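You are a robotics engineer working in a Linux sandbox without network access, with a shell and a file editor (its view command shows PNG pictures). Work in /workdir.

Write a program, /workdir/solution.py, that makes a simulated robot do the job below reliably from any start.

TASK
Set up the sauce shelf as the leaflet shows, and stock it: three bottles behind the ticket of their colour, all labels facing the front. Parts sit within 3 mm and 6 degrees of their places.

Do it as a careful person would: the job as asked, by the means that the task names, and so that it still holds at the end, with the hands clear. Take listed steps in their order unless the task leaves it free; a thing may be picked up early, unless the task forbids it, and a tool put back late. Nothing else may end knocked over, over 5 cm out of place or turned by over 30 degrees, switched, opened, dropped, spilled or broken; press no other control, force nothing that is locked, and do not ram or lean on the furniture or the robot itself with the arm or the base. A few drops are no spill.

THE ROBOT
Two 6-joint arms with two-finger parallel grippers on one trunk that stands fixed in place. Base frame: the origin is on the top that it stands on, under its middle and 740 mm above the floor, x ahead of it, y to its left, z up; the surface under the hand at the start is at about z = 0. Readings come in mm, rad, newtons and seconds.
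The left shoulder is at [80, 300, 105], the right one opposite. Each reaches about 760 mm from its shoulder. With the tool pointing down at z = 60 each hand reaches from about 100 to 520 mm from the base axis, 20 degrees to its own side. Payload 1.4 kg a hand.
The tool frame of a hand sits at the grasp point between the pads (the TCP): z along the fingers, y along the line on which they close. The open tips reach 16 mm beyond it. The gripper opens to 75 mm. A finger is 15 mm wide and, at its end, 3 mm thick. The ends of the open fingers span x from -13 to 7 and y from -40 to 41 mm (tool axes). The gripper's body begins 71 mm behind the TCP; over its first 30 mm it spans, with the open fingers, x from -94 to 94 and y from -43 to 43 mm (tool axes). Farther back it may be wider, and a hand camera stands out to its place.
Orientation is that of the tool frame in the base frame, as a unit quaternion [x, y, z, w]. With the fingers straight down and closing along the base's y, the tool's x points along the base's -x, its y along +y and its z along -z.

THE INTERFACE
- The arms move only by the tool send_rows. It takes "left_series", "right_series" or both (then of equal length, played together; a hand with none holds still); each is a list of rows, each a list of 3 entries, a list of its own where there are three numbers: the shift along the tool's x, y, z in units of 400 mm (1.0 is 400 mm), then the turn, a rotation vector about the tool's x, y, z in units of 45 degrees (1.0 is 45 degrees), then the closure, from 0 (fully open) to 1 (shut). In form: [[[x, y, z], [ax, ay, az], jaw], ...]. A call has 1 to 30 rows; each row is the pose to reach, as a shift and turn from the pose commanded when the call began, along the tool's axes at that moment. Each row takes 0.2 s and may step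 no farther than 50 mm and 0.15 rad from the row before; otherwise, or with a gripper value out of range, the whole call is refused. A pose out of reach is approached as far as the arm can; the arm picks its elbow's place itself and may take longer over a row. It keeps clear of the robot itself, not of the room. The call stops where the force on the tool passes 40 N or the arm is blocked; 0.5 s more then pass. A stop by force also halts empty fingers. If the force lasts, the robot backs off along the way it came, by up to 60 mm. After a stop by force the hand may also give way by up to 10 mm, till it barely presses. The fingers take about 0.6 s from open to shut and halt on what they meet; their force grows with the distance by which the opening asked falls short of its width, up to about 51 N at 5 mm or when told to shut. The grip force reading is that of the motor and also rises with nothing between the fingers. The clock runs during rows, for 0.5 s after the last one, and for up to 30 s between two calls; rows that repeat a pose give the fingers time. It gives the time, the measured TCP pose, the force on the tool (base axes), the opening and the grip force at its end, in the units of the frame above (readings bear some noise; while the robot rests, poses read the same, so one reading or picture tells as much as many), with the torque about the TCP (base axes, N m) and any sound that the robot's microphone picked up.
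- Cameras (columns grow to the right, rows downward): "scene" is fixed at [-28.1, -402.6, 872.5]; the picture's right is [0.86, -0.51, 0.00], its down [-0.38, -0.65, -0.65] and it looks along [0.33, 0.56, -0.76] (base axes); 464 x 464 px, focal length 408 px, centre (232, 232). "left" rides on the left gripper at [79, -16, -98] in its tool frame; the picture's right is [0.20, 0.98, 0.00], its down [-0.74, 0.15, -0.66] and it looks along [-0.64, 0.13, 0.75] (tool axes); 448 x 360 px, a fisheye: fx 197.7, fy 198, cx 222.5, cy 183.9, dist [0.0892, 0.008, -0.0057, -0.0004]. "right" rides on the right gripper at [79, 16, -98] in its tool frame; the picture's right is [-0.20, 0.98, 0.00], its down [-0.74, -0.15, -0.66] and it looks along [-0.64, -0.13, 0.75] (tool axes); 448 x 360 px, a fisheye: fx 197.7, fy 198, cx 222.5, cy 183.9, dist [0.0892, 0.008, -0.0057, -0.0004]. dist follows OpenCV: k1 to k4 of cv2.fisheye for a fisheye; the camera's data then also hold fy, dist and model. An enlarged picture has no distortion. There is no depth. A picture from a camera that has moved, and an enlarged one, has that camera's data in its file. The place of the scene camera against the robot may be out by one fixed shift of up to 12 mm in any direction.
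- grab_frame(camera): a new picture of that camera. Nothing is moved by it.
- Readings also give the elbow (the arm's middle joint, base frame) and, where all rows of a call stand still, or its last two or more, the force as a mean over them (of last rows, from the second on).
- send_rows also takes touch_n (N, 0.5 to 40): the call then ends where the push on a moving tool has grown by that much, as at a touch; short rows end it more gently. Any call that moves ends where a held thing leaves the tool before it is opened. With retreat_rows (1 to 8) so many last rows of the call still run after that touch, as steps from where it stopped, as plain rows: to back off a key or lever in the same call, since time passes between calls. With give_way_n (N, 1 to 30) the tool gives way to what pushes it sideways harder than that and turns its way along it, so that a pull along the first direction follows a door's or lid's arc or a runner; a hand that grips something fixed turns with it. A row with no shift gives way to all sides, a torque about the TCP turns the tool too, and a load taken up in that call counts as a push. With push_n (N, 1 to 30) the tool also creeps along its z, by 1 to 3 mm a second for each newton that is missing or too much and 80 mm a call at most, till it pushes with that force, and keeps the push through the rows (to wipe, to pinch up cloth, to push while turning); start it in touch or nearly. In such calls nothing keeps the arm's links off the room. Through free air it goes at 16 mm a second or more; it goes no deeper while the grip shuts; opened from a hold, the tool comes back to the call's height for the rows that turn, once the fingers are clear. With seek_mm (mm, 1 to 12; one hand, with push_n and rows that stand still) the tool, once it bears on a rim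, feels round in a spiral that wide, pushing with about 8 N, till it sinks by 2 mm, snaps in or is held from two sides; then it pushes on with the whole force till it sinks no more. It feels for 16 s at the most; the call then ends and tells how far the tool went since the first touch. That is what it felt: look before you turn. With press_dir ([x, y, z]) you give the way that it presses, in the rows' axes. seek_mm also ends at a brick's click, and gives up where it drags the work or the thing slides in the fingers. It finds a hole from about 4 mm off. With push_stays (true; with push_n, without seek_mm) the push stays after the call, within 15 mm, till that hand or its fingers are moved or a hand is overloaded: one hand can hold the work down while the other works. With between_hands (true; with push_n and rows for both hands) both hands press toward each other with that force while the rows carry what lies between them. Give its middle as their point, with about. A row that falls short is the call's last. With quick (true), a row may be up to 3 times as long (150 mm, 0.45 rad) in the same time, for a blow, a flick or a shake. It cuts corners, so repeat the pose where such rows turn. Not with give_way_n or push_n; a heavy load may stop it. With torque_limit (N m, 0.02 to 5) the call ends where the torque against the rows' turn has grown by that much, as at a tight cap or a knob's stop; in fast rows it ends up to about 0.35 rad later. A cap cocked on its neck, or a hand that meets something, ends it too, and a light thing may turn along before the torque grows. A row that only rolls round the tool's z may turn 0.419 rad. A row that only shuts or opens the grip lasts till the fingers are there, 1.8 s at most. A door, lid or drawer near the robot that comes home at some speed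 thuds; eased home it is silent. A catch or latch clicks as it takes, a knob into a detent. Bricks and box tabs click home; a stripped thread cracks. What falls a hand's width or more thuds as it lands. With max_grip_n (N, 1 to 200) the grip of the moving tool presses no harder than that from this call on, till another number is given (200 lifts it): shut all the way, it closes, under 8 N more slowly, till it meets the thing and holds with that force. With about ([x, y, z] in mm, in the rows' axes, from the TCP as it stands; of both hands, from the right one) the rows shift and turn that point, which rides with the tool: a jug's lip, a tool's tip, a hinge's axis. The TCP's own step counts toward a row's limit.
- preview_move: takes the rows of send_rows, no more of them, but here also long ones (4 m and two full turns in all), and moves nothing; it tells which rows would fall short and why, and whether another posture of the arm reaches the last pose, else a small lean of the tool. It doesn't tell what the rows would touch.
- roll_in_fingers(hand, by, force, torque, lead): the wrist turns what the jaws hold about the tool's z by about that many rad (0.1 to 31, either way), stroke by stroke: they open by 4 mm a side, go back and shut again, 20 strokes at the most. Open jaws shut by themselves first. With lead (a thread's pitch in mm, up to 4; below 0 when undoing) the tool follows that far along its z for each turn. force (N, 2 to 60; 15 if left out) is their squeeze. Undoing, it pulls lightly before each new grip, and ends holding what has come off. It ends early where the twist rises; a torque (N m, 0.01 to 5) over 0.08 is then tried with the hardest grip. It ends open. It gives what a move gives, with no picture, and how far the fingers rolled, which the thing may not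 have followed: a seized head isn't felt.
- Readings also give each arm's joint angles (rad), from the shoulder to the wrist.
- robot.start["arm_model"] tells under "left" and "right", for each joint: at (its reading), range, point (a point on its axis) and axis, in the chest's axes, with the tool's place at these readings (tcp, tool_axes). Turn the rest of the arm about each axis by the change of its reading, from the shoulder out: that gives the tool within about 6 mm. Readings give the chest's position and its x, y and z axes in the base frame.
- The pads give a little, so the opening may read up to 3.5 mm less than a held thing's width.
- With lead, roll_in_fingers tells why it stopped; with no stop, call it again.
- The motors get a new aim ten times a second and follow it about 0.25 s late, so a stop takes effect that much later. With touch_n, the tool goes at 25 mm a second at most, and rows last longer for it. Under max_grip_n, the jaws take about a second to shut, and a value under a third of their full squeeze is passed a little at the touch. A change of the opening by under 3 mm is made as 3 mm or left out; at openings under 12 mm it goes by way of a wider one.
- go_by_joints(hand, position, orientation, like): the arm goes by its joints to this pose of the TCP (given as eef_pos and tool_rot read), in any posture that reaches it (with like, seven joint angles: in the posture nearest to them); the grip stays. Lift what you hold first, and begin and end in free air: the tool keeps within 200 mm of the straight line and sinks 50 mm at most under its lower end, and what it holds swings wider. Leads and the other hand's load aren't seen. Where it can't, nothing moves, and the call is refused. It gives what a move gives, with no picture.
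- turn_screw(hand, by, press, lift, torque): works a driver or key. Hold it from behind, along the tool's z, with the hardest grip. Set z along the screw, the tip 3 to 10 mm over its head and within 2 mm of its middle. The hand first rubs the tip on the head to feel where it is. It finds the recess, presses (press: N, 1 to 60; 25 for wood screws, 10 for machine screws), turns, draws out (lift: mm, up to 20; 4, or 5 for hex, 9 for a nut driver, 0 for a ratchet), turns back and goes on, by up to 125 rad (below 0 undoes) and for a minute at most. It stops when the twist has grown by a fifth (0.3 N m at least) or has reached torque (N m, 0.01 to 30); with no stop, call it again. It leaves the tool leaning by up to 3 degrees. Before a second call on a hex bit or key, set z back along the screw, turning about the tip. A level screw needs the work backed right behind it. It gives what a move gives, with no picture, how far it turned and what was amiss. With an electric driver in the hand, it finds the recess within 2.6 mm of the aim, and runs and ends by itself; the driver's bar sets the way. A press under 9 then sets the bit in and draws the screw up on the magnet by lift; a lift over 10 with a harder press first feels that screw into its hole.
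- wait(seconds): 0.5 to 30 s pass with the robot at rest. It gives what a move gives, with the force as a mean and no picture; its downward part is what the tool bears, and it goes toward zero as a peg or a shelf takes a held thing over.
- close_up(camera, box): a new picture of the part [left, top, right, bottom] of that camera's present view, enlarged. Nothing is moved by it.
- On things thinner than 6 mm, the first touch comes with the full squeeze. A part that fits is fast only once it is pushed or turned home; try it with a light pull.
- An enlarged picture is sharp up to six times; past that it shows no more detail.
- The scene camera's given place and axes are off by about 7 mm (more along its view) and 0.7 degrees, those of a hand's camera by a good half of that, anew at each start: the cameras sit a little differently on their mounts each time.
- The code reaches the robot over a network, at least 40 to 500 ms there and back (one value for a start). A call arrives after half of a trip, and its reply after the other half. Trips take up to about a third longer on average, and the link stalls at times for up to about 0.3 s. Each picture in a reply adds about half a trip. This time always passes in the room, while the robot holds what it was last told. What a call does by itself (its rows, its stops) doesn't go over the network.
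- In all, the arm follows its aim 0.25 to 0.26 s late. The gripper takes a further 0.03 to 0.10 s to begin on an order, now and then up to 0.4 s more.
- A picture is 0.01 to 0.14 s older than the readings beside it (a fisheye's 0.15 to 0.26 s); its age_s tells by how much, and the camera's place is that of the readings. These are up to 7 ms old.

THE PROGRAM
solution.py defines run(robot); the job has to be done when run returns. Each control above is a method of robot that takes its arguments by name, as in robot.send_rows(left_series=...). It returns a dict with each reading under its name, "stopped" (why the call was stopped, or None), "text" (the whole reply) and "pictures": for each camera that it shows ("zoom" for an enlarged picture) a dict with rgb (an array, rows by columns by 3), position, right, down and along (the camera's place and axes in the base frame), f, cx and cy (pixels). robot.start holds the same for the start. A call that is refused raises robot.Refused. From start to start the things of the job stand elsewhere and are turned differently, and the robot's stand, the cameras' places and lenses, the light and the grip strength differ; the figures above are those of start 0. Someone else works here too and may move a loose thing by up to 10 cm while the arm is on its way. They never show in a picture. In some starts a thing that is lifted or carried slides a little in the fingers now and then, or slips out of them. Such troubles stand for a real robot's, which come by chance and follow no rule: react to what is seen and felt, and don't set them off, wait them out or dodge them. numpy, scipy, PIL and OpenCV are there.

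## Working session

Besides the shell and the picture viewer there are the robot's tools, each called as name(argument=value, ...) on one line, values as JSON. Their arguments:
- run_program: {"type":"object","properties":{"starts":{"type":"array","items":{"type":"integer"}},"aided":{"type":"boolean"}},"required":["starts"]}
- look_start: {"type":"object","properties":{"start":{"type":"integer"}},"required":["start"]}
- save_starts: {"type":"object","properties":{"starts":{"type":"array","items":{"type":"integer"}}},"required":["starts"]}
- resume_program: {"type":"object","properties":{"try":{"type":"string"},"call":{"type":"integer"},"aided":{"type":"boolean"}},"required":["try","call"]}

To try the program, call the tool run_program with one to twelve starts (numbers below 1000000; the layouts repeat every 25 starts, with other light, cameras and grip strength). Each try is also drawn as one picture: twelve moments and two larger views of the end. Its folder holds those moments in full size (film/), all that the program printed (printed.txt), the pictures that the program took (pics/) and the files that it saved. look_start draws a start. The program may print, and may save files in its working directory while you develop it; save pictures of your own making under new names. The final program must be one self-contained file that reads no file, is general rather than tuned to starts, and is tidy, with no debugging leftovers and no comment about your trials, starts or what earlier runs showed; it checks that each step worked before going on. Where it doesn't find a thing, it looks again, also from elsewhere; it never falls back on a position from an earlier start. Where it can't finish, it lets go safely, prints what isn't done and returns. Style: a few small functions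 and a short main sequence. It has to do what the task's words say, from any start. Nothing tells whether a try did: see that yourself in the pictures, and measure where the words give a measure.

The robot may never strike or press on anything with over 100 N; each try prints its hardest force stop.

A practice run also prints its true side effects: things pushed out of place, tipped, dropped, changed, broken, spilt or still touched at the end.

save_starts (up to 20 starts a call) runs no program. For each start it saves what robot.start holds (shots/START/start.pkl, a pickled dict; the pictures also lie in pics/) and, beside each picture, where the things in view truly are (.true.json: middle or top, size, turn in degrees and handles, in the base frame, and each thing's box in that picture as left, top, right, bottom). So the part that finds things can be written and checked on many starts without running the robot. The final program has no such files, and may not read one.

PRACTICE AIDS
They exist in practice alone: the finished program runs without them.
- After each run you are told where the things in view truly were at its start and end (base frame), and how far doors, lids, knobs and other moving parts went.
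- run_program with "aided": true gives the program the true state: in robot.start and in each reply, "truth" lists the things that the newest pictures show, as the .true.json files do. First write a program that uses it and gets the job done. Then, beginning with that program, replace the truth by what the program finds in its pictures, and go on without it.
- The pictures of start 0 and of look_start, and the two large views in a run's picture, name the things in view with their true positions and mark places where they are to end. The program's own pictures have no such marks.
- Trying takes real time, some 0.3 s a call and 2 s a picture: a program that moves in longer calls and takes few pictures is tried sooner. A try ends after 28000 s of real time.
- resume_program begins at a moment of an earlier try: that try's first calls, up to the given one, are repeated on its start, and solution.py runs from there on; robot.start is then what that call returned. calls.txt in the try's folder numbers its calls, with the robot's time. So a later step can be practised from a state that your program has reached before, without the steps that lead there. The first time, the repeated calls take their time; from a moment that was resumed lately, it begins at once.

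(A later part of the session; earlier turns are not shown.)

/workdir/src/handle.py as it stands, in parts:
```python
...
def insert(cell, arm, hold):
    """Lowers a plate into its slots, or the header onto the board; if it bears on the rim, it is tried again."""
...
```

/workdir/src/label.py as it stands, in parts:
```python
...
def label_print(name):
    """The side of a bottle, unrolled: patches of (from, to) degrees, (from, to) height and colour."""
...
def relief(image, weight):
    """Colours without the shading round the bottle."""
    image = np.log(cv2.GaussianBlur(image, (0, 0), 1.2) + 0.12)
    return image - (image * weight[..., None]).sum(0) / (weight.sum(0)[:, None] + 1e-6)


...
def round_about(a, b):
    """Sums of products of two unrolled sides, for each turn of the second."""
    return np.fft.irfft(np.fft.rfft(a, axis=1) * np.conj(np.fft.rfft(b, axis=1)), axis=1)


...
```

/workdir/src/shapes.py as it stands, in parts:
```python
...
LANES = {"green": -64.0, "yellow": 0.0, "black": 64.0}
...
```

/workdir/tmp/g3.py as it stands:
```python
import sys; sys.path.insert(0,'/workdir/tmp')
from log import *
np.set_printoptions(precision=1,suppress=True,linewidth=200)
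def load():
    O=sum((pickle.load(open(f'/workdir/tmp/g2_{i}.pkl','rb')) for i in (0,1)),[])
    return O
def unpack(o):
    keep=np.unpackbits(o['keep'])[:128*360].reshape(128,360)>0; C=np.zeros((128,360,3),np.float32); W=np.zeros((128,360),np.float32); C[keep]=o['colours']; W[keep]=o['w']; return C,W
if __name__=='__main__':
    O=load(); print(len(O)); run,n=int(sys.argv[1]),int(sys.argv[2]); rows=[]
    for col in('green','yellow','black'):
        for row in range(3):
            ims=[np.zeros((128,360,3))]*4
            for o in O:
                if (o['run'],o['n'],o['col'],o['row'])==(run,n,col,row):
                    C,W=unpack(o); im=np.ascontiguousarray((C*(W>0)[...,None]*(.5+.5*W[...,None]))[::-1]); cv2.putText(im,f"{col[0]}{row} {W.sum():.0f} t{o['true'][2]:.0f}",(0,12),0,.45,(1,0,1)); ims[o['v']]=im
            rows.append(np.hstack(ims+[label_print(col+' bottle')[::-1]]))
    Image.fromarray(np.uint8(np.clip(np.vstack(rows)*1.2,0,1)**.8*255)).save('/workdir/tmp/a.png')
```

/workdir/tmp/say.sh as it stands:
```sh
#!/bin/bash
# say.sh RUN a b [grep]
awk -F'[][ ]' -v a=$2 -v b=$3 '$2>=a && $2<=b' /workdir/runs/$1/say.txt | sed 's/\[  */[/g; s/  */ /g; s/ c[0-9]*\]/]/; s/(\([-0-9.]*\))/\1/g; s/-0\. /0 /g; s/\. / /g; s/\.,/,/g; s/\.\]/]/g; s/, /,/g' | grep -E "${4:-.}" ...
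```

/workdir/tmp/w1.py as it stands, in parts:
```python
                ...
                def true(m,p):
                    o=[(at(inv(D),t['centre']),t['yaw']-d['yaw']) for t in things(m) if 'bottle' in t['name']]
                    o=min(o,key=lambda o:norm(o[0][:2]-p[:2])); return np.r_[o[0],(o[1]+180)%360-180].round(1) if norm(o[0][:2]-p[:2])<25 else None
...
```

View /workdir/tmp/a.png

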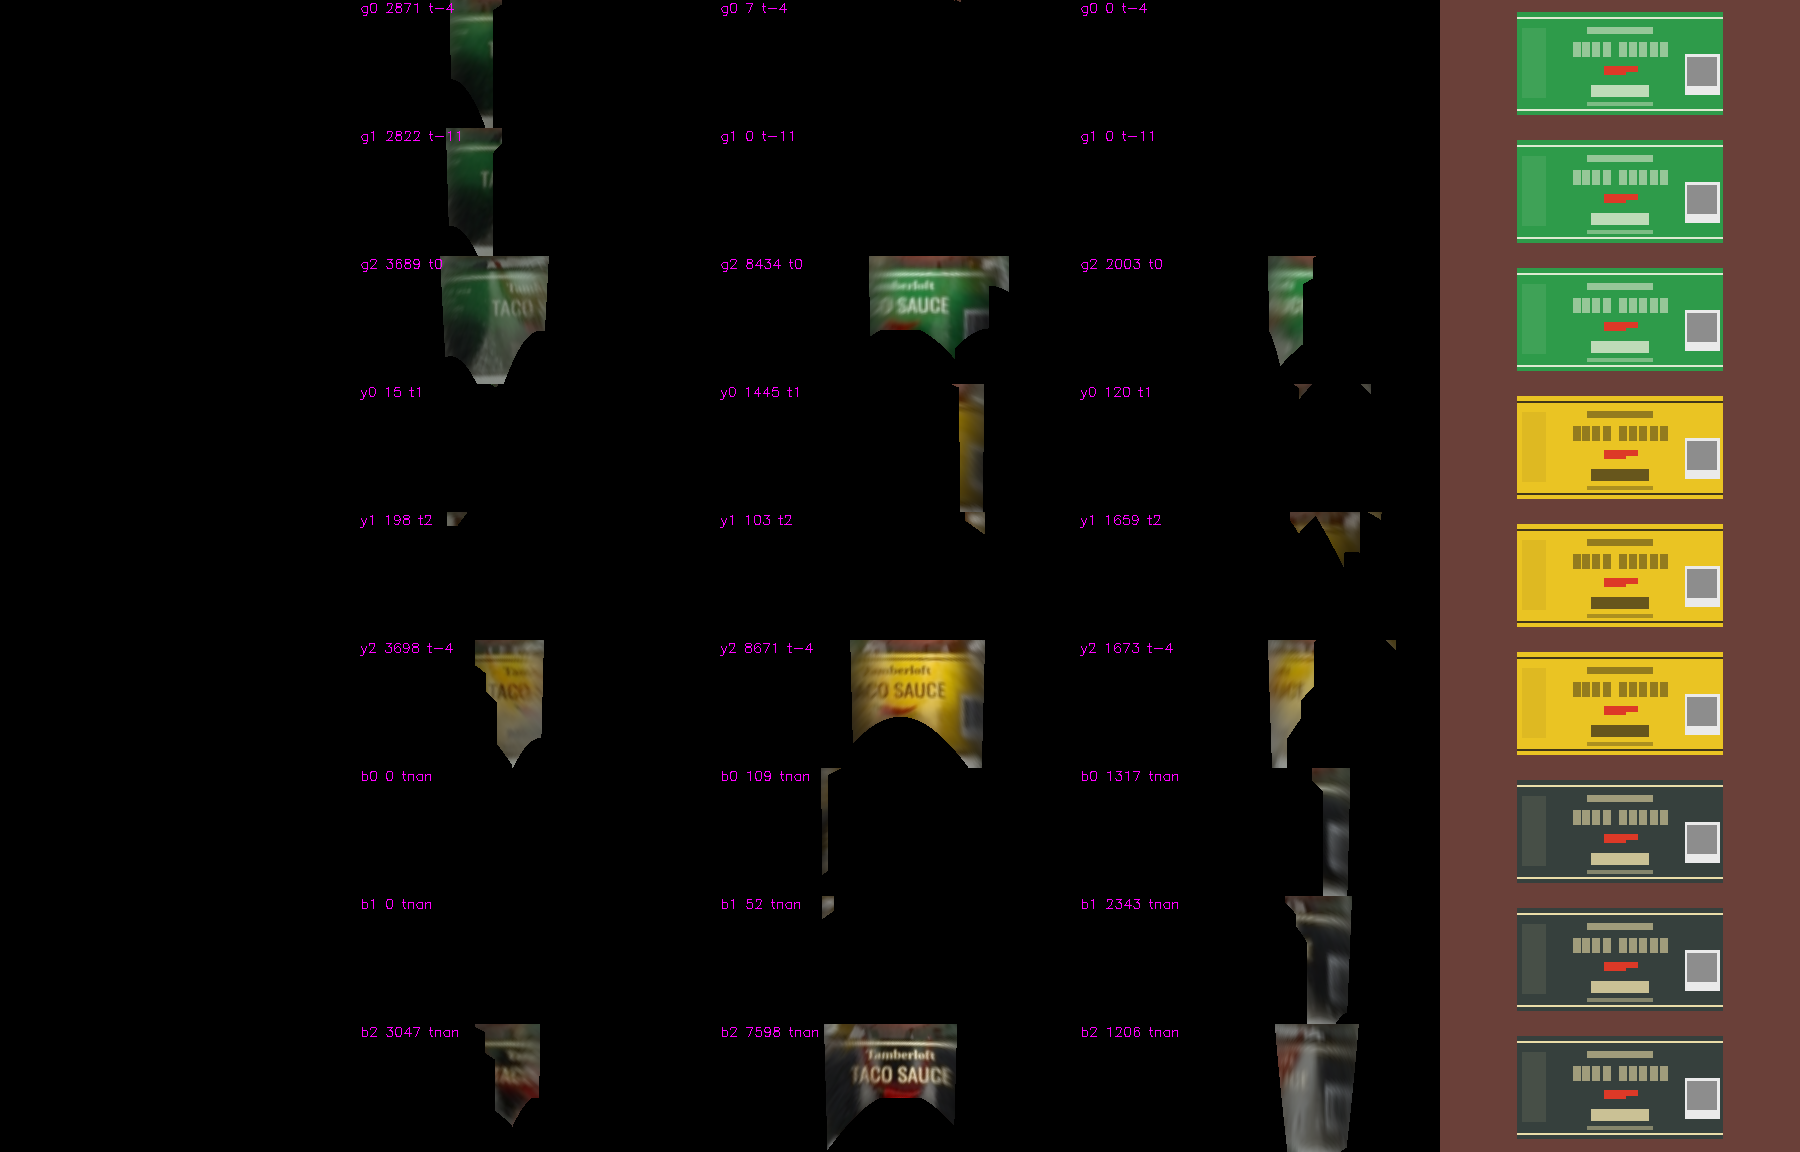

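```bash
cd /workdir; cat > tmp/g4.py <<'EOF'
import sys; sys.path.insert(0,'/workdir/tmp')
from g3 import *
O=load(); out=[]
PR={c:relief(label_print(c+' bottle'),np.ones((128,360))) for c in LANES}
for o in O[int(sys.argv[1])::2]:
    C,W=unpack(o); d={k:v for k,v in o.items() if k not in('keep','colours','w')}; d['W']=W.sum()
    if W.sum()>500:
        seen=relief(C,W); S=[]
        for rise in range(-6,7):
            wanted=np.roll(PR[o['col']],rise,0); power=round_about(W,(wanted**2).sum(2)).sum(0)
            S.append(round_about(seen*W[...,None],wanted).sum((0,2))/np.sqrt(power+.002*W.sum()))
        d['S']=np.array(S)/np.sqrt((seen**2*W[...,None]).sum()+1e-6)
    out.append(d)
pickle.dump(out,open(f'/workdir/tmp/g4_{sys.argv[1]}.pkl','wb'))
EOF
cat > tmp/g5.py <<'EOF'
import pickle,numpy as np
np.set_printoptions(precision=1,suppress=True,linewidth=200)
O=sum((pickle.load(open(f'/workdir/tmp/g4_{i}.pkl','rb')) for i in (0,1)),[])
for o in O:
    o['front']=o['row']==o['nb']//3-1
    if 'S' in o:
        s=o['S'].max(0); k=np.arange(-25,26); j=k[s[k].argmax()]; o['yaw'],o['score']=j,s[j]; o['lead']=s[j]-np.roll(s,-j)[20:-20].max(); o['sharp']=s[j]-max(s[j-5],s[j+5])
if __name__=='__main__':
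  for front in(1,0):
    print('front',front)
    for v in range(4):
        A=[o for o in O if o['front']==front and o['v']==v]; B=[o for o in A if 'S' in o and not np.isnan(o['true'][2])]
        if not B: continue
        X=np.array([(o['W'],o['score'],o['lead'],o['yaw']-o['true'][2],o['sharp']) for o in B]); read=(X[:,0]>4500)&(X[:,1]>.58)&(X[:,2]>.06)
        print(' view',v,len(A),'W',np.percentile([o['W'] for o in A],(10,50,90)),'score',np.percentile(X[:,1],(10,50,90)).round(2).tolist(),'read',read.mean().round(2),'err',X[read,3].mean().round(1),X[read,3].std().round(1),'| unread err mad',np.median(abs(X[~read,3])))
  B=[o for o in O if 'S' in o and not np.isnan(o['true'][2])]; X=np.array([(o['W'],o['score'],o['lead'],o['yaw']-o['true'][2],o['sharp']) for o in B])
  for name,i,edges in(('W',0,(500,1500,2500,3500,4500,6000,8000,20000)),('score',1,(0,.3,.4,.5,.58,.65,.7,.8,1)),('sharp',4,(-1,.005,.01,.02,.03,.04,.06,.1,1))):
    for a,b in zip(edges,edges[1:]):
        m=(X[:,i]>=a)&(X[:,i]<b); e=X[m,3]; print(name,a,m.sum(),'median',np.median(e).round(1),'|e|50/90',np.percentile(abs(e),(50,90)) if len(e) else '')
EOF
export OMP_NUM_THREADS=1; time (python tmp/g4.py 0 & python tmp/g4.py 1; wait); python tmp/g5.py 2>&1 | grep -v Warn
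```

```text
  print(' view',v,len(A),'W',np.percentile([o['W'] for o in A],(10,50,90)),'score',np.percentile(X[:,1],(10,50,90)).round(2).tolist(),'read',read.mean().round(2),'err',X[read,3].mean().round(1),X[read,3].std().round(1),'| unread err mad',np.median(abs(X[~read,3])))
  ret = ret.dtype.type(ret / rcount)
  ret = _var(a, axis=axis, dtype=dtype, out=out, ddof=ddof,
  arrmean = um.true_divide(arrmean, div, out=arrmean,
  ret = ret.dtype.type(ret / rcount)
  return _methods._mean(a, axis=axis, dtype=dtype,
front 1
 view 0 213 W [  143.3  2566.9 10480.2] score [0.11, 0.6, 0.75] read 0.44 err -0.5 0.6 | unread err mad 2.11033756316381
 view 1 231 W [  111.6  4040.8 10610.5] score [0.06, 0.43, 0.56] read 0.07 err 0.2 1.2 | unread err mad 1.2222690209683549
 view 2 231 W [    0.   8671.  14861.7] score [0.13, 0.48, 0.63] read 0.23 err -0.2 0.8 | unread err mad 1.0
 view 3 231 W [    0.   4484.  11866.3] score [0.14, 0.49, 0.65] read 0.18 err -0.5 0.9 | unread err mad 1.5752981676897662
front 0
 view 0 237 W [   0.   142.9 3275.6] score [-0.08, 0.33, 0.53] read 0.0 err nan nan | unread err mad 12.777730979031645
 view 1 255 W [   0.   230.9 3448.8] score [-0.06, 0.24, 0.52] read 0.03 err -0.8 0.4 | unread err mad 3.589861220699987
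 view 2 255 W [   0.   363.1 2405.5] score [-0.18, 0.07, 0.35] read 0.0 err nan nan | unread err mad 20.55180760571578
 view 3 255 W [   0.   382.1 3035. ] score [-0.13, 0.05, 0.47] read 0.0 err nan nan | unread err mad 19.001593894640735
W 500 141 median 3.7 |e|50/90 [19.1 26.4]
W 1500 143 median 1.0 |e|50/90 [18.9 26.6]
W 2500 101 median -1.0 |e|50/90 [12.8 25.7]
W 3500 58 median -1.2 |e|50/90 [ 2.1 25.9]
W 4500 51 median -0.9 |e|50/90 [ 1.  23.2]
W 6000 85 median -0.2 |e|50/90 [ 0.9 18.4]
W 8000 206 median 0.0 |e|50/90 [0.7 2.5]
score 0 245 median 0.0 |e|50/90 [12.8 26. ]
score 0.3 99 median -0.2 |e|50/90 [ 2.  25.1]
score 0.4 107 median 0.0 |e|50/90 [ 1.2 25. ]
score 0.5 99 median -0.2 |e|50/90 [ 0.9 18.2]
score 0.58 88 median -0.2 |e|50/90 [0.8 2.1]
score 0.65 27 median -0.9 |e|50/90 [1.  1.3]
score 0.7 31 median -0.2 |e|50/90 [0.2 1. ]
score 0.8 4 median -0.9 |e|50/90 [0.9 1.6]
sharp -1 244 median 10.6 |e|50/90 [24.  26.8]
sharp 0.005 131 median 0.0 |e|50/90 [ 3.  22.4]
sharp 0.01 142 median -0.9 |e|50/90 [ 1.2 12.7]
sharp 0.02 120 median -0.2 |e|50/90 [ 1.  17.1]
sharp 0.03 100 median -0.2 |e|50/90 [0.7 2. ]
sharp 0.04 46 median 0.0 |e|50/90 [0.4 1.8]
sharp 0.06 2 median -2.6 |e|50/90 [2.6 2.9]
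sharp 0.1 0 median nan |e|50/90 
real	1m9.594s
user	1m48.010s
sys	0m22.137s
```

```bash
cd /workdir; cat > tmp/g6.py <<'EOF'
import sys; sys.path.insert(0,'/workdir/tmp')
from g5 import *
import collections,warnings; warnings.simplefilter('ignore')
B=collections.defaultdict(list)
for o in O: B[o['run'],o['n'],o['col'],o['row']].append(o)
k=np.arange(-20,21)
def combine(L,p,wmin):
    return sum((o['W']/1000*np.maximum(o['S'].max(0)[k],0)**p for o in L if 'S' in o and o['W']>wmin),np.zeros(len(k)))
for p,wmin in((2,500),(2,2000),(3,2000),(2,3500)):
    print('p',p,wmin)
    for front in(1,0):
        X=[]
        for key,L in B.items():
            if L[0]['front']!=front: continue
            c=combine(L,p,wmin); j=c.argmax(); side=max(c[max(j-6,0)],c[min(j+6,40)],c[abs(np.arange(41)-j)>6].max())
            X.append((k[j]-L[0]['true'][2],c[j]-side,L[0]['bel'][2]-L[0]['true'][2],key[2]=='black'))
        X=np.array(X); o=[]
        for t in(0.02,.05,.1,.2,.4):
            m=X[:,1]>t; e=abs(X[m,0]); e=e[~np.isnan(e)]; o.append(f"t{t}: {m.mean():.2f}/{m[X[:,3]>0].mean():.2f} {np.percentile(e,(50,90,100)) if len(e) else ''}")
        print('  front',front,len(X),*o,'old',np.nanpercentile(abs(X[:,2]),(50,90,100)))
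EOF
python tmp/g6.py; python tmp/g3.py 222 3
```

```text
p 2 500
  front 1 231 t0.02: 0.77/0.81 [0.2 1.1 2.8] t0.05: 0.73/0.79 [0.2 1.  2.2] t0.1: 0.71/0.77 [0.2 1.  2.1] t0.2: 0.65/0.77 [0.2 1.  2.1] t0.4: 0.60/0.74 [0.2 1.  2.1] old [0.8 3.5 7.5]
  front 0 255 t0.02: 0.39/0.58 [ 1.3  3.  13. ] t0.05: 0.26/0.40 [1.2 2.2 3. ] t0.1: 0.16/0.27 [1.3 2.3 3. ] t0.2: 0.10/0.21 [1.3 1.5 2. ] t0.4: 0.06/0.15 [0.8 1.2 1.3] old [ 1.4  3.6 10.4]
p 2 2000
  front 1 231 t0.02: 0.75/0.78 [0.2 1.  2.8] t0.05: 0.73/0.78 [0.2 1.  2.2] t0.1: 0.71/0.77 [0.2 1.  2.1] t0.2: 0.65/0.77 [0.2 1.  2.1] t0.4: 0.60/0.73 [0.2 1.  2.1] old [0.8 3.5 7.5]
  front 0 255 t0.02: 0.35/0.47 [ 1.2  3.  13. ] t0.05: 0.23/0.34 [1.2 2.2 3. ] t0.1: 0.15/0.25 [1.3 2.3 3. ] t0.2: 0.10/0.20 [1.3 1.5 2. ] t0.4: 0.06/0.15 [0.8 1.2 1.3] old [ 1.4  3.6 10.4]
p 3 2000
  front 1 231 t0.02: 0.74/0.78 [0.2 1.  2.2] t0.05: 0.71/0.77 [0.2 1.  2.2] t0.1: 0.68/0.77 [0.2 1.  2.1] t0.2: 0.61/0.75 [0.2 1.  2.1] t0.4: 0.55/0.71 [0.2 1.  2.1] old [0.8 3.5 7.5]
  front 0 255 t0.02: 0.24/0.36 [1.3 2.2 3. ] t0.05: 0.16/0.26 [1.3 2.3 3. ] t0.1: 0.12/0.21 [1.3 2.2 2.2] t0.2: 0.07/0.16 [1.  1.2 1.3] t0.4: 0.05/0.15 [0.2 0.2 0.2] old [ 1.4  3.6 10.4]
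p 2 3500
  front 1 231 t0.02: 0.74/0.77 [0.2 1.  2.8] t0.05: 0.72/0.77 [0.2 1.  2.2] t0.1: 0.71/0.75 [0.2 1.  1.2] t0.2: 0.65/0.75 [0.2 1.  1.2] t0.4: 0.60/0.73 [0.2 1.  1.2] old [0.8 3.5 7.5]
  front 0 255 t0.02: 0.17/0.25 [1.2 2.2 3. ] t0.05: 0.15/0.24 [1.2 2.  2.3] t0.1: 0.11/0.18 [1.3 1.8 2.2] t0.2: 0.07/0.15 [1.3 1.3 1.3] t0.4: 0.05/0.14 [0.8 1.2 1.3] old [ 1.4  3.6 10.4]
1908
```

View /workdir/tmp/a.png

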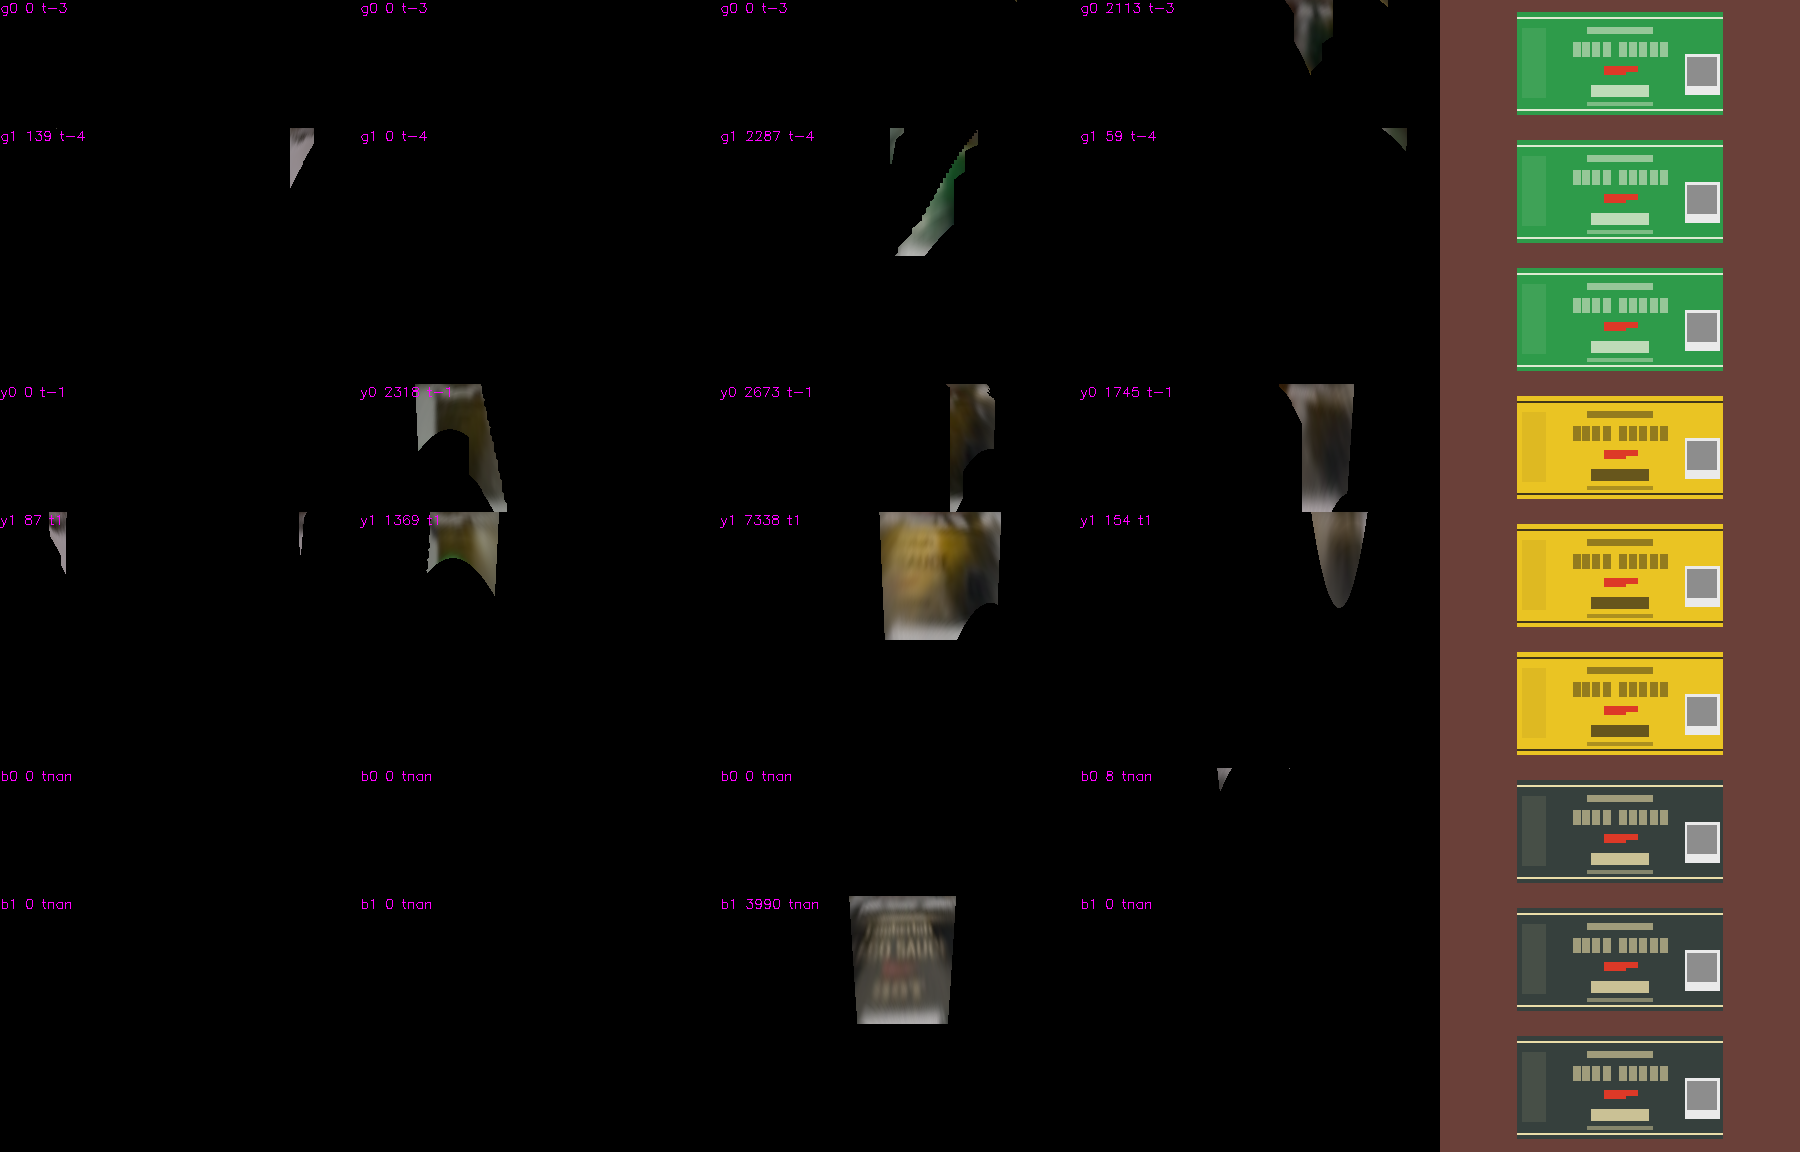

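```bash
cd /workdir; cat >> tmp/g6.py <<'EOF'
for run in sorted({k_[0] for k_ in B}):
    r=collections.defaultdict(list)
    for key,L in B.items():
        if key[0]==run and L[0]['front']:
            c=combine(L,2,2000); j=c.argmax(); r[key[2][0]+str(key[3])].append(c[j]-c[abs(np.arange(41)-j)>=6].max()>.05)
    eyes={o['v']:(o['cam'][0],(o['eye']+(0,59.5,0)).round(-1).astype(int).tolist()) for o in O if o['run']==run and o['n']==1 and o['col']=='yellow'}
    print(run,{a:f"{sum(b)}/{len(b)}" for a,b in r.items() if sum(b)<len(b)},eyes)
EOF
python tmp/g6.py | tail -10; python - <<'EOF'
import json,glob
for i in range(25):
    T=json.load(open(sorted(glob.glob(f'/workdir/shots/{i}/pics/*scene*.true.json'))[0])); T=T if isinstance(T,list) else T.get('things',T)
    d=[t for t in T if 'deck' in t['name']]
    print(i,d and (d[0]['centre'][:2],d[0]['yaw']),end='; ')
EOF
```

```text
200 {} {1: ('l', [-130, -70, 240]), 3: ('l', [100, -130, 250]), 0: ('s', [690, -500, 600]), 2: ('l', [0, -200, 190])}
202 {} {1: ('l', [-160, -120, 210]), 3: ('l', [90, -100, 260]), 0: ('s', [450, -510, 840]), 2: ('l', [-10, -180, 230])}
203 {'y0': '2/3', 'y1': '0/2'} {1: ('l', [-40, -50, 270]), 3: ('l', [150, -100, 240]), 0: ('s', [310, 10, 1080]), 2: ('l', [50, -160, 210])}
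205 {'b2': '2/4', 'g2': '1/4', 'y2': '0/4', 'g1': '0/2', 'y1': '0/2', 'b1': '1/2'} {1: ('l', [-200, 20, 230]), 3: ('l', [150, -10, 250]), 0: ('s', [-50, 280, 1070]), 2: ('l', [50, -20, 250])}
208 {} {1: ('l', [-140, -130, 220]), 3: ('l', [90, -50, 290]), 0: ('s', [-60, -270, 1040]), 2: ('l', [10, -190, 210])}
209 {} {1: ('l', [-130, -130, 240]), 3: ('l', [120, -150, 250]), 0: ('s', [1090, -860, 1210]), 2: ('l', [-10, -160, 270])}
213 {} {2: ('l', [-30, -170, 220]), 1: ('l', [-120, -110, 250]), 3: ('l', [110, -120, 260])}
217 {'y0': '1/2', 'y2': '2/3'} {1: ('l', [-160, -50, 270]), 3: ('l', [30, -60, 210]), 0: ('s', [-410, -390, 890]), 2: ('l', [-50, -110, 250])}
222 {'y0': '0/2', 'g1': '0/3', 'b1': '0/3', 'b2': '2/8', 'g2': '0/8', 'y2': '1/8', 'y1': '0/3'} {1: ('l', [-100, 30, 300]), 3: ('l', [120, -20, 170]), 0: ('s', [-20, 420, 1050]), 2: ('l', [60, -10, 250])}
223 {'y0': '1/2'} {1: ('l', [-120, -90, 290]), 3: ('l', [50, -60, 200]), 0: ('s', [-440, -90, 1400]), 2: ('l', [-120, -140, 230])}
0 ([288.0, 204.0], -94.0); 1 ([286.0, 188.0], -80.0); 2 ([375.0, 187.0], -88.0); 3 ([377.0, 269.0], -175.0); 4 ([355.0, 199.0], -80.0); 5 ([383.0, 190.0], 75.0); 6 ([309.0, 206.0], -173.0); 7 ([358.0, 380.0], -90.0); 8 ([359.0, 197.0], -100.0); 9 ([295.0, 98.0], -93.0); 10 ([332.0, 192.0], -102.0); 11 ([256.0, 90.0], -89.0); 12 ([358.0, 175.0], -86.0); 13 ([343.0, 199.0], -82.0); 14 ([374.0, 282.0], -3.0); 15 ([346.0, 179.0], 93.0); 16 ([247.0, 144.0], -95.0); 17 ([324.0, 193.0], 20.0); 18 ([377.0, 194.0], -84.0); 19 ([389.0, 190.0], -90.0); 20 ([302.0, 196.0], -83.0); 21 ([322.0, 178.0], -93.0); 22 ([279.0, 294.0], 97.0); 23 ([343.0, 202.0], -11.0); 24 ([316.0, 196.0], -81.0); 
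```

```bash
cd /workdir; python tmp/g1.py '031_start2*' >/dev/null; cat > tmp/g7.py <<'EOF'
import numpy as np,collections
np.set_printoptions(precision=1,suppress=True,linewidth=200)
A=np.load('/workdir/tmp/g1.npy') # run n row col bel3 true3 shifts
B=collections.defaultdict(list)
for a in A: B[tuple(a[[0,2,3]])].append(a)
front={(r,n):A[(A[:,0]==r)&(A[:,1]==n),2].max() for r,n in set(map(tuple,A[:,:2]))}
R=collections.defaultdict(list)
for k,L in B.items():
    R['first true',int(k[1])].append(L[0][7:10]); R['first bel',int(k[1])].append(L[0][4:7])
    for a,b in zip(L,L[1:]):
        fa,fb=front[a[0],a[1]],front[b[0],b[1]]
        if b[10]>a[10]:
            R['after shift true','front' if fb==k[1] else 'hidden'].append(b[7:10]); R['after shift bel','front' if fb==k[1] else 'hidden'].append(b[4:7]); R['shift error','front' if fb==k[1] else 'hidden'].append(b[7:10]-a[7:10]+a[4:7])
        elif fb>fa: R['new row moves',int(fb-k[1])].append(b[7:10]-a[7:10]); R['new row moves bel',int(fb-k[1])].append(b[4:7]-a[4:7])
        else: R['others shifted',0].append(b[7:10]-a[7:10])
    R['last true',int(k[1])].append(L[-1][7:10])
for k in sorted(R):
    X=np.array(R[k]); X=X[~np.isnan(X).any(1)]; d=np.hypot(X[:,0],X[:,1])
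    print(k,len(X),'mean',X.mean(0),'sd',X.std(0),'d>2,3:',(d>2).sum(),(d>3).sum(),'yaw>2.5,4.5:',(abs(X[:,2])>2.5).sum(),(abs(X[:,2])>4.5).sum())
for k,L in sorted(B.items()):
    if k[1]==2: print(int(k[0]),'gyb'[int(k[2])],L[0][4:7],L[0][7:10],end=' | ' if k[2]<2 else '\n')
EOF
python tmp/g7.py
```

```text
('after shift bel', 'front') 69 mean [-0.2  0.2  0.1] sd [1.1 0.9 1. ] d>2,3: 12 1 yaw>2.5,4.5: 3 0
('after shift bel', 'hidden') 25 mean [-0.2 -0.  -0.2] sd [1.7 2.  1.1] d>2,3: 10 5 yaw>2.5,4.5: 1 0
('after shift true', 'front') 47 mean [-0.5  0.8 -0.7] sd [1.  0.9 2.3] d>2,3: 8 2 yaw>2.5,4.5: 10 4
('after shift true', 'hidden') 14 mean [-0.5  0.8 -1.2] sd [1.7 1.3 3.2] d>2,3: 7 4 yaw>2.5,4.5: 4 1
('first bel', 0) 30 mean [-0.1 -0.8 -0.2] sd [1.4 1.5 1. ] d>2,3: 9 4 yaw>2.5,4.5: 1 0
('first bel', 1) 30 mean [-0.5  0.3  0.1] sd [1.7 1.8 1.2] d>2,3: 16 10 yaw>2.5,4.5: 2 0
('first bel', 2) 30 mean [-1.   1.4  0.2] sd [1.8 2.  1.4] d>2,3: 15 11 yaw>2.5,4.5: 2 1
('first true', 0) 21 mean [ 0.   0.1 -0.3] sd [1.4 1.3 1.7] d>2,3: 4 1 yaw>2.5,4.5: 2 0
('first true', 1) 20 mean [-0.4  1.1 -0.4] sd [1.6 1.8 2.2] d>2,3: 11 8 yaw>2.5,4.5: 4 1
('first true', 2) 20 mean [-1.1  2.3 -0.6] sd [1.6 2.3 1.7] d>2,3: 13 8 yaw>2.5,4.5: 2 1
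('last true', 0) 20 mean [-0.   1.1 -0.4] sd [1.2 1.  1.9] d>2,3: 6 1 yaw>2.5,4.5: 3 0
('last true', 1) 20 mean [-0.   1.3 -1.2] sd [0.7 0.9 3.2] d>2,3: 5 1 yaw>2.5,4.5: 6 2
('last true', 2) 20 mean [-0.5  0.5 -0.9] sd [0.6 0.7 1.5] d>2,3: 2 0 yaw>2.5,4.5: 2 1
('new row moves', 1) 40 mean [-0.2  1.  -0.3] sd [1.1 1.3 1.8] d>2,3: 11 6 yaw>2.5,4.5: 4 1
('new row moves', 2) 20 mean [-0.1  0.1 -0.1] sd [0.2 0.3 0.7] d>2,3: 0 0 yaw>2.5,4.5: 1 0
('new row moves bel', 1) 60 mean [-0.2  1.1 -0. ] sd [1.  1.3 0.2] d>2,3: 14 6 yaw>2.5,4.5: 0 0
('new row moves bel', 2) 30 mean [-0.2  0.2 -0. ] sd [0.6 0.6 0.1] d>2,3: 1 0 yaw>2.5,4.5: 0 0
('others shifted', 0) 145 mean [0. 0. 0.] sd [0.  0.1 0. ] d>2,3: 0 0 yaw>2.5,4.5: 0 0
('shift error', 'front') 46 mean [-0.4  0.   0.1] sd [1.  0.9 0.5] d>2,3: 7 1 yaw>2.5,4.5: 0 0
('shift error', 'hidden') 14 mean [-0.5  0.3  0.1] sd [1.7 1.2 0.5] d>2,3: 7 2 yaw>2.5,4.5: 0 0
200 g [ 0.9  1.9 -1.7] [ 0.4  2.2 -1.1] | 200 y [-1.8 -0.6 -0.6] [-2.3 -0.7 -0.1] | 200 b [0.8 0.3 0. ] [nan nan nan]
202 g [-0.9  0.5 -0.3] [-0.6  1.1  0.2] | 202 y [-0.8 -0.7 -0.9] [-0.6 -0.9 -0.8] | 202 b [-0.4 -1.3  0.2] [nan nan nan]
203 g [-0.8  0.4  0.1] [-1.7  1.4 -0.8] | 203 y [ 0.2 -0.6  0.9] [ 0.4 -0.1 -0.8] | 203 b [-0.6  1.2  0.4] [nan nan nan]
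205 g [-1.8  3.7 -0.1] [-2.1  4.9 -1.9] | 205 y [-2.   4.9 -0.2] [-2.   5.7 -0.9] | 205 b [-0.7  3.2 -0.1] [nan nan nan]
208 g [-0.1 -0.  -1.7] [-0.7  1.2 -2. ] | 208 y [-1.   1.7 -0.8] [-0.9  2.3 -1. ] | 208 b [-3.3  0.2  0.2] [nan nan nan]
209 g [-0.5  1.2  0.1] [-0.1  1.9 -0. ] | 209 y [-1.7  1.  -1.1] [-1.   1.2 -1. ] | 209 b [ 0.2 -1.9  2.3] [nan nan nan]
213 g [4.4 4.3 5.7] [4.1 4.9 6.2] | 213 y [-3.7  4.8  0.7] [-3.   7.3 -2.8] | 213 b [ 0.  -0.2  0.4] [nan nan nan]
217 g [-2.3  1.7 -1.4] [-1.7  2.2 -0.7] | 217 y [-1.5  4.6  0.7] [-0.8  5.5 -0.7] | 217 b [ 2.9  2.8 -1. ] [nan nan nan]
222 g [-2.2  1.1 -0.1] [-3.   1.3 -1.4] | 222 y [-3.1  2.4  1.1] [-3.5  2.2 -0.4] | 222 b [-5.2  3.3  2.7] [nan nan nan]
223 g [-0.1 -2.1 -0.4] [-0.4 -1.4 -1. ] | 223 y [-2.6  3.7 -0.2] [-2.4  4.5 -1. ] | 223 b [-1.2 -0.4  0.7] [nan nan nan]
```

```bash
cd /workdir; tmp/say.sh 031_start213 660 765 | grep -v "locate .*bottle ok" | sed -n 1,200p | grep -E "PLAN|deck|swoop|feet|settled|stood|SITS|HELD" | cut -c1-150
```

```text
[660 1217s] locate deck ok [(608,0.85)] [0 -0.2 0 ] [0 0 -0]
[660 1217s] PLAN black bottle [('l',0.88,([0,0,114]),60,38,([0,140])),('l',0.52,([0,0,114]),60,38,([-14,66]))]
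[667 1234s] HELD gap 37.0 [3.5 -1.6 -0.2 0.4 0.6 -0.1]
[671 1244s] locate deck ok [(299,0.75),(300,0.79)] [0 0.9 0.2] [0 -0.1 -0.2]
[674 1248s] settled [0.2 -0.4 -0.5 -0.3 0 -0.2]
[677 1254s] swoop [[4.5,2.3,3.3],[4.5,2.5,3.7]] [4 -11 8 1 -3 -15]
[678 1254s] locate deck ok [(454,0.82)] [-1.4 -0.7 -1.1] [-0.1 0 0.3]
[678 1254s] feet 1 [[5.8,2.3,4.3],[5.8,2.2,4.8]]
[679 1258s] swoop [[-0.8,0.3,5.1],[-0.8,0.2,5.1]] [2 -7 8 2 -2 -8]
[680 1258s] locate deck ok [(437,0.77)] [0.2 0.1 0.5] [0 -0.1 0.1]
[680 1258s] feet 1 [[-1.1,0.2,4.5],[-1.1,0.1,4.4]]
[681 1261s] swoop [[-1.2,-0.3,0.2],[-1.2,-0.4,0.1]] [-1 -7 4 7 1 -1]
[682 1264s] swoop [[0.1,0.4,2.4],[0.1,0.4,2.4]] [1 -6 5 5 -3 -4]
[682 1264s] stood [[0.1,0.4,2.4],[0.1,0.4,2.4]]
[685 1267s] locate deck NO [(14,0.94)] [0 0 0] [0 0 -0]
[686 1267s] SITS black bottle [0.3 -1.7 0 0 0 -0.3]
[686 1267s] PLAN green bottle [('r',0.88,([0,0,114]),60,38,([0,140])),('r',0.45,([0,0,114]),60,38,([-14,66]))]
[693 1285s] HELD gap 36.9 [1 1.2 -1.4 -0.4 -0.1 0 ]
[698 1298s] locate deck ok [(113,0.61),(129,0.82)] [-1.9 12.1 3.2] [0.1 0.6 -1 ]
[703 1304s] settled [-1.6 -3.4 -1.2 -0.5 0 0.6]
[706 1310s] swoop [[-3.3,-6.3,5.7],[-3.3,-5.2,5.4]] [-3 4 3 -8 -20 3]
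[707 1310s] locate deck NO [(135,0.51)] [0 0 -0] [0 0 -0]
[707 1310s] feet 1 [[-3.0,-6.9,5.7],[-3.0,-5.8,5.4]]
[708 1314s] swoop [[-2.7,-4.9,5.1],[-2.7,-4.4,4.8]] [-9 11 -7 -2 -20 6]
[709 1314s] locate deck NO [(140,0.53)] [0 0 -0] [0 0 0]
[709 1314s] feet 1 [[-2.7,-5.1,5.2],[-2.7,-4.6,4.7]]
[710 1317s] swoop [[-3.7,-5.1,5.0],[-3.7,-4.5,4.7]] [-14 9 11 -18 -20 11]
[711 1320s] swoop [[-6.2,-3.5,5.2],[-6.2,-2.8,4.2]] [-16 12 10 -5 -20 15]
[712 1323s] swoop [[-4.4,-3.5,3.9],[-4.4,-2.5,3.3]] [-17 17 5 5 -20 13]
[712 1323s] stood [[-4.4,-3.5,3.9],[-4.4,-2.5,3.3]]
[715 1327s] locate deck NO [(0,0.0)] [0 0 -0] [0 0 -0]
[716 1327s] SITS green bottle [4.4 -8.2 0 0 0 4.7]
[720 1339s] locate deck ok [(495,0.77),(494,0.79)] [-1.6 -10.4 -4.1] [-0.6 0.4 0.2]
[721 1339s] PLAN yellow bottle [('r',0.88,([0,0,114]),60,38,([0,140])),('r',0.41,([0,0,114]),60,38,([-14,66]))]
[727 1356s] HELD gap 37.0 [-0.1 0.2 0.6 0 -0.1 0.2]
[732 1367s] locate deck ok [(91,0.58),(121,0.76)] [-5.2 11.5 3.1] [0.3 0.7 -2.7]
[737 1373s] settled [-1.3 -2.7 0.8 -0.6 0.1 0.2]
[740 1379s] swoop [[-1.1,-7.1,4.5],[-1.1,-6.2,4.5]] [-4 3 0 -11 -19 3]
[741 1379s] locate deck NO [(226,0.4)] [0 0 0] [0 0 -0]
[741 1379s] feet 1 [[2.1,-8.2,3.1],[2.1,-7.3,2.6]]
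[742 1382s] swoop [[0.2,-4.6,4.6],[0.2,-4.5,4.7]] [-8 6 0 -20 -20 10]
[743 1382s] locate deck NO [(224,0.43)] [0 0 -0] [0 0 -0]
[743 1382s] feet 1 [[0.4,-4.4,5.0],[0.4,-4.4,5.0]]
[744 1386s] swoop [[-0.5,-4.6,2.0],[-0.5,-4.2,1.9]] [-10 9 -2 -20 -20 15]
[745 1389s] swoop [[-1.4,-4.2,0.3],[-1.4,-3.6,-0.0]] [-10 9 -10 -14 -20 17]
[746 1392s] swoop [[-0.6,-4.1,1.4],[-0.6,-3.5,1.5]] [-10 4 1 -20 -20 17]
[746 1392s] stood [[-0.6,-4.1,1.4],[-0.6,-3.5,1.5]]
[749 1395s] locate deck NO [(12,1.0)] [0 0 -0] [0 0 0]
[750 1395s] SITS yellow bottle [-0.6 -3.9 0 0 0 0.7]
[753 1403s] locate deck NO [(0,0.0),(0,0.0)] [0 0 -0] [0 0 -0]
[754 1403s] locate deck NO [(0,0.0)] [0 0 -0] [0 0 -0]
[757 1411s] locate deck ok [(487,0.48),(501,0.91)] [1.4 -10.7 -1 ] [-0.3 -0.1 2.9]
[758 1411s] locate deck ok [(535,0.92)] [-0.2 -0.1 0.2] [0 0 0]
[760 1416s] locate deck ok [(382,0.75),(380,0.75)] [0.1 -1.7 0 ] [-0.2 0 -0.1]
[761 1416s] locate deck ok [(548,0.85)] [0.1 0 -0.1] [0 -0.1 0.1]
[763 1423s] locate deck ok [(413,0.88),(413,0.89)] [0.1 0.2 0.7] [0.1 -0.1 0.1]
[764 1423s] locate deck ok [(504,0.85)] [-0.6 -0.2 -0.7] [0 0.1 0 ]
```

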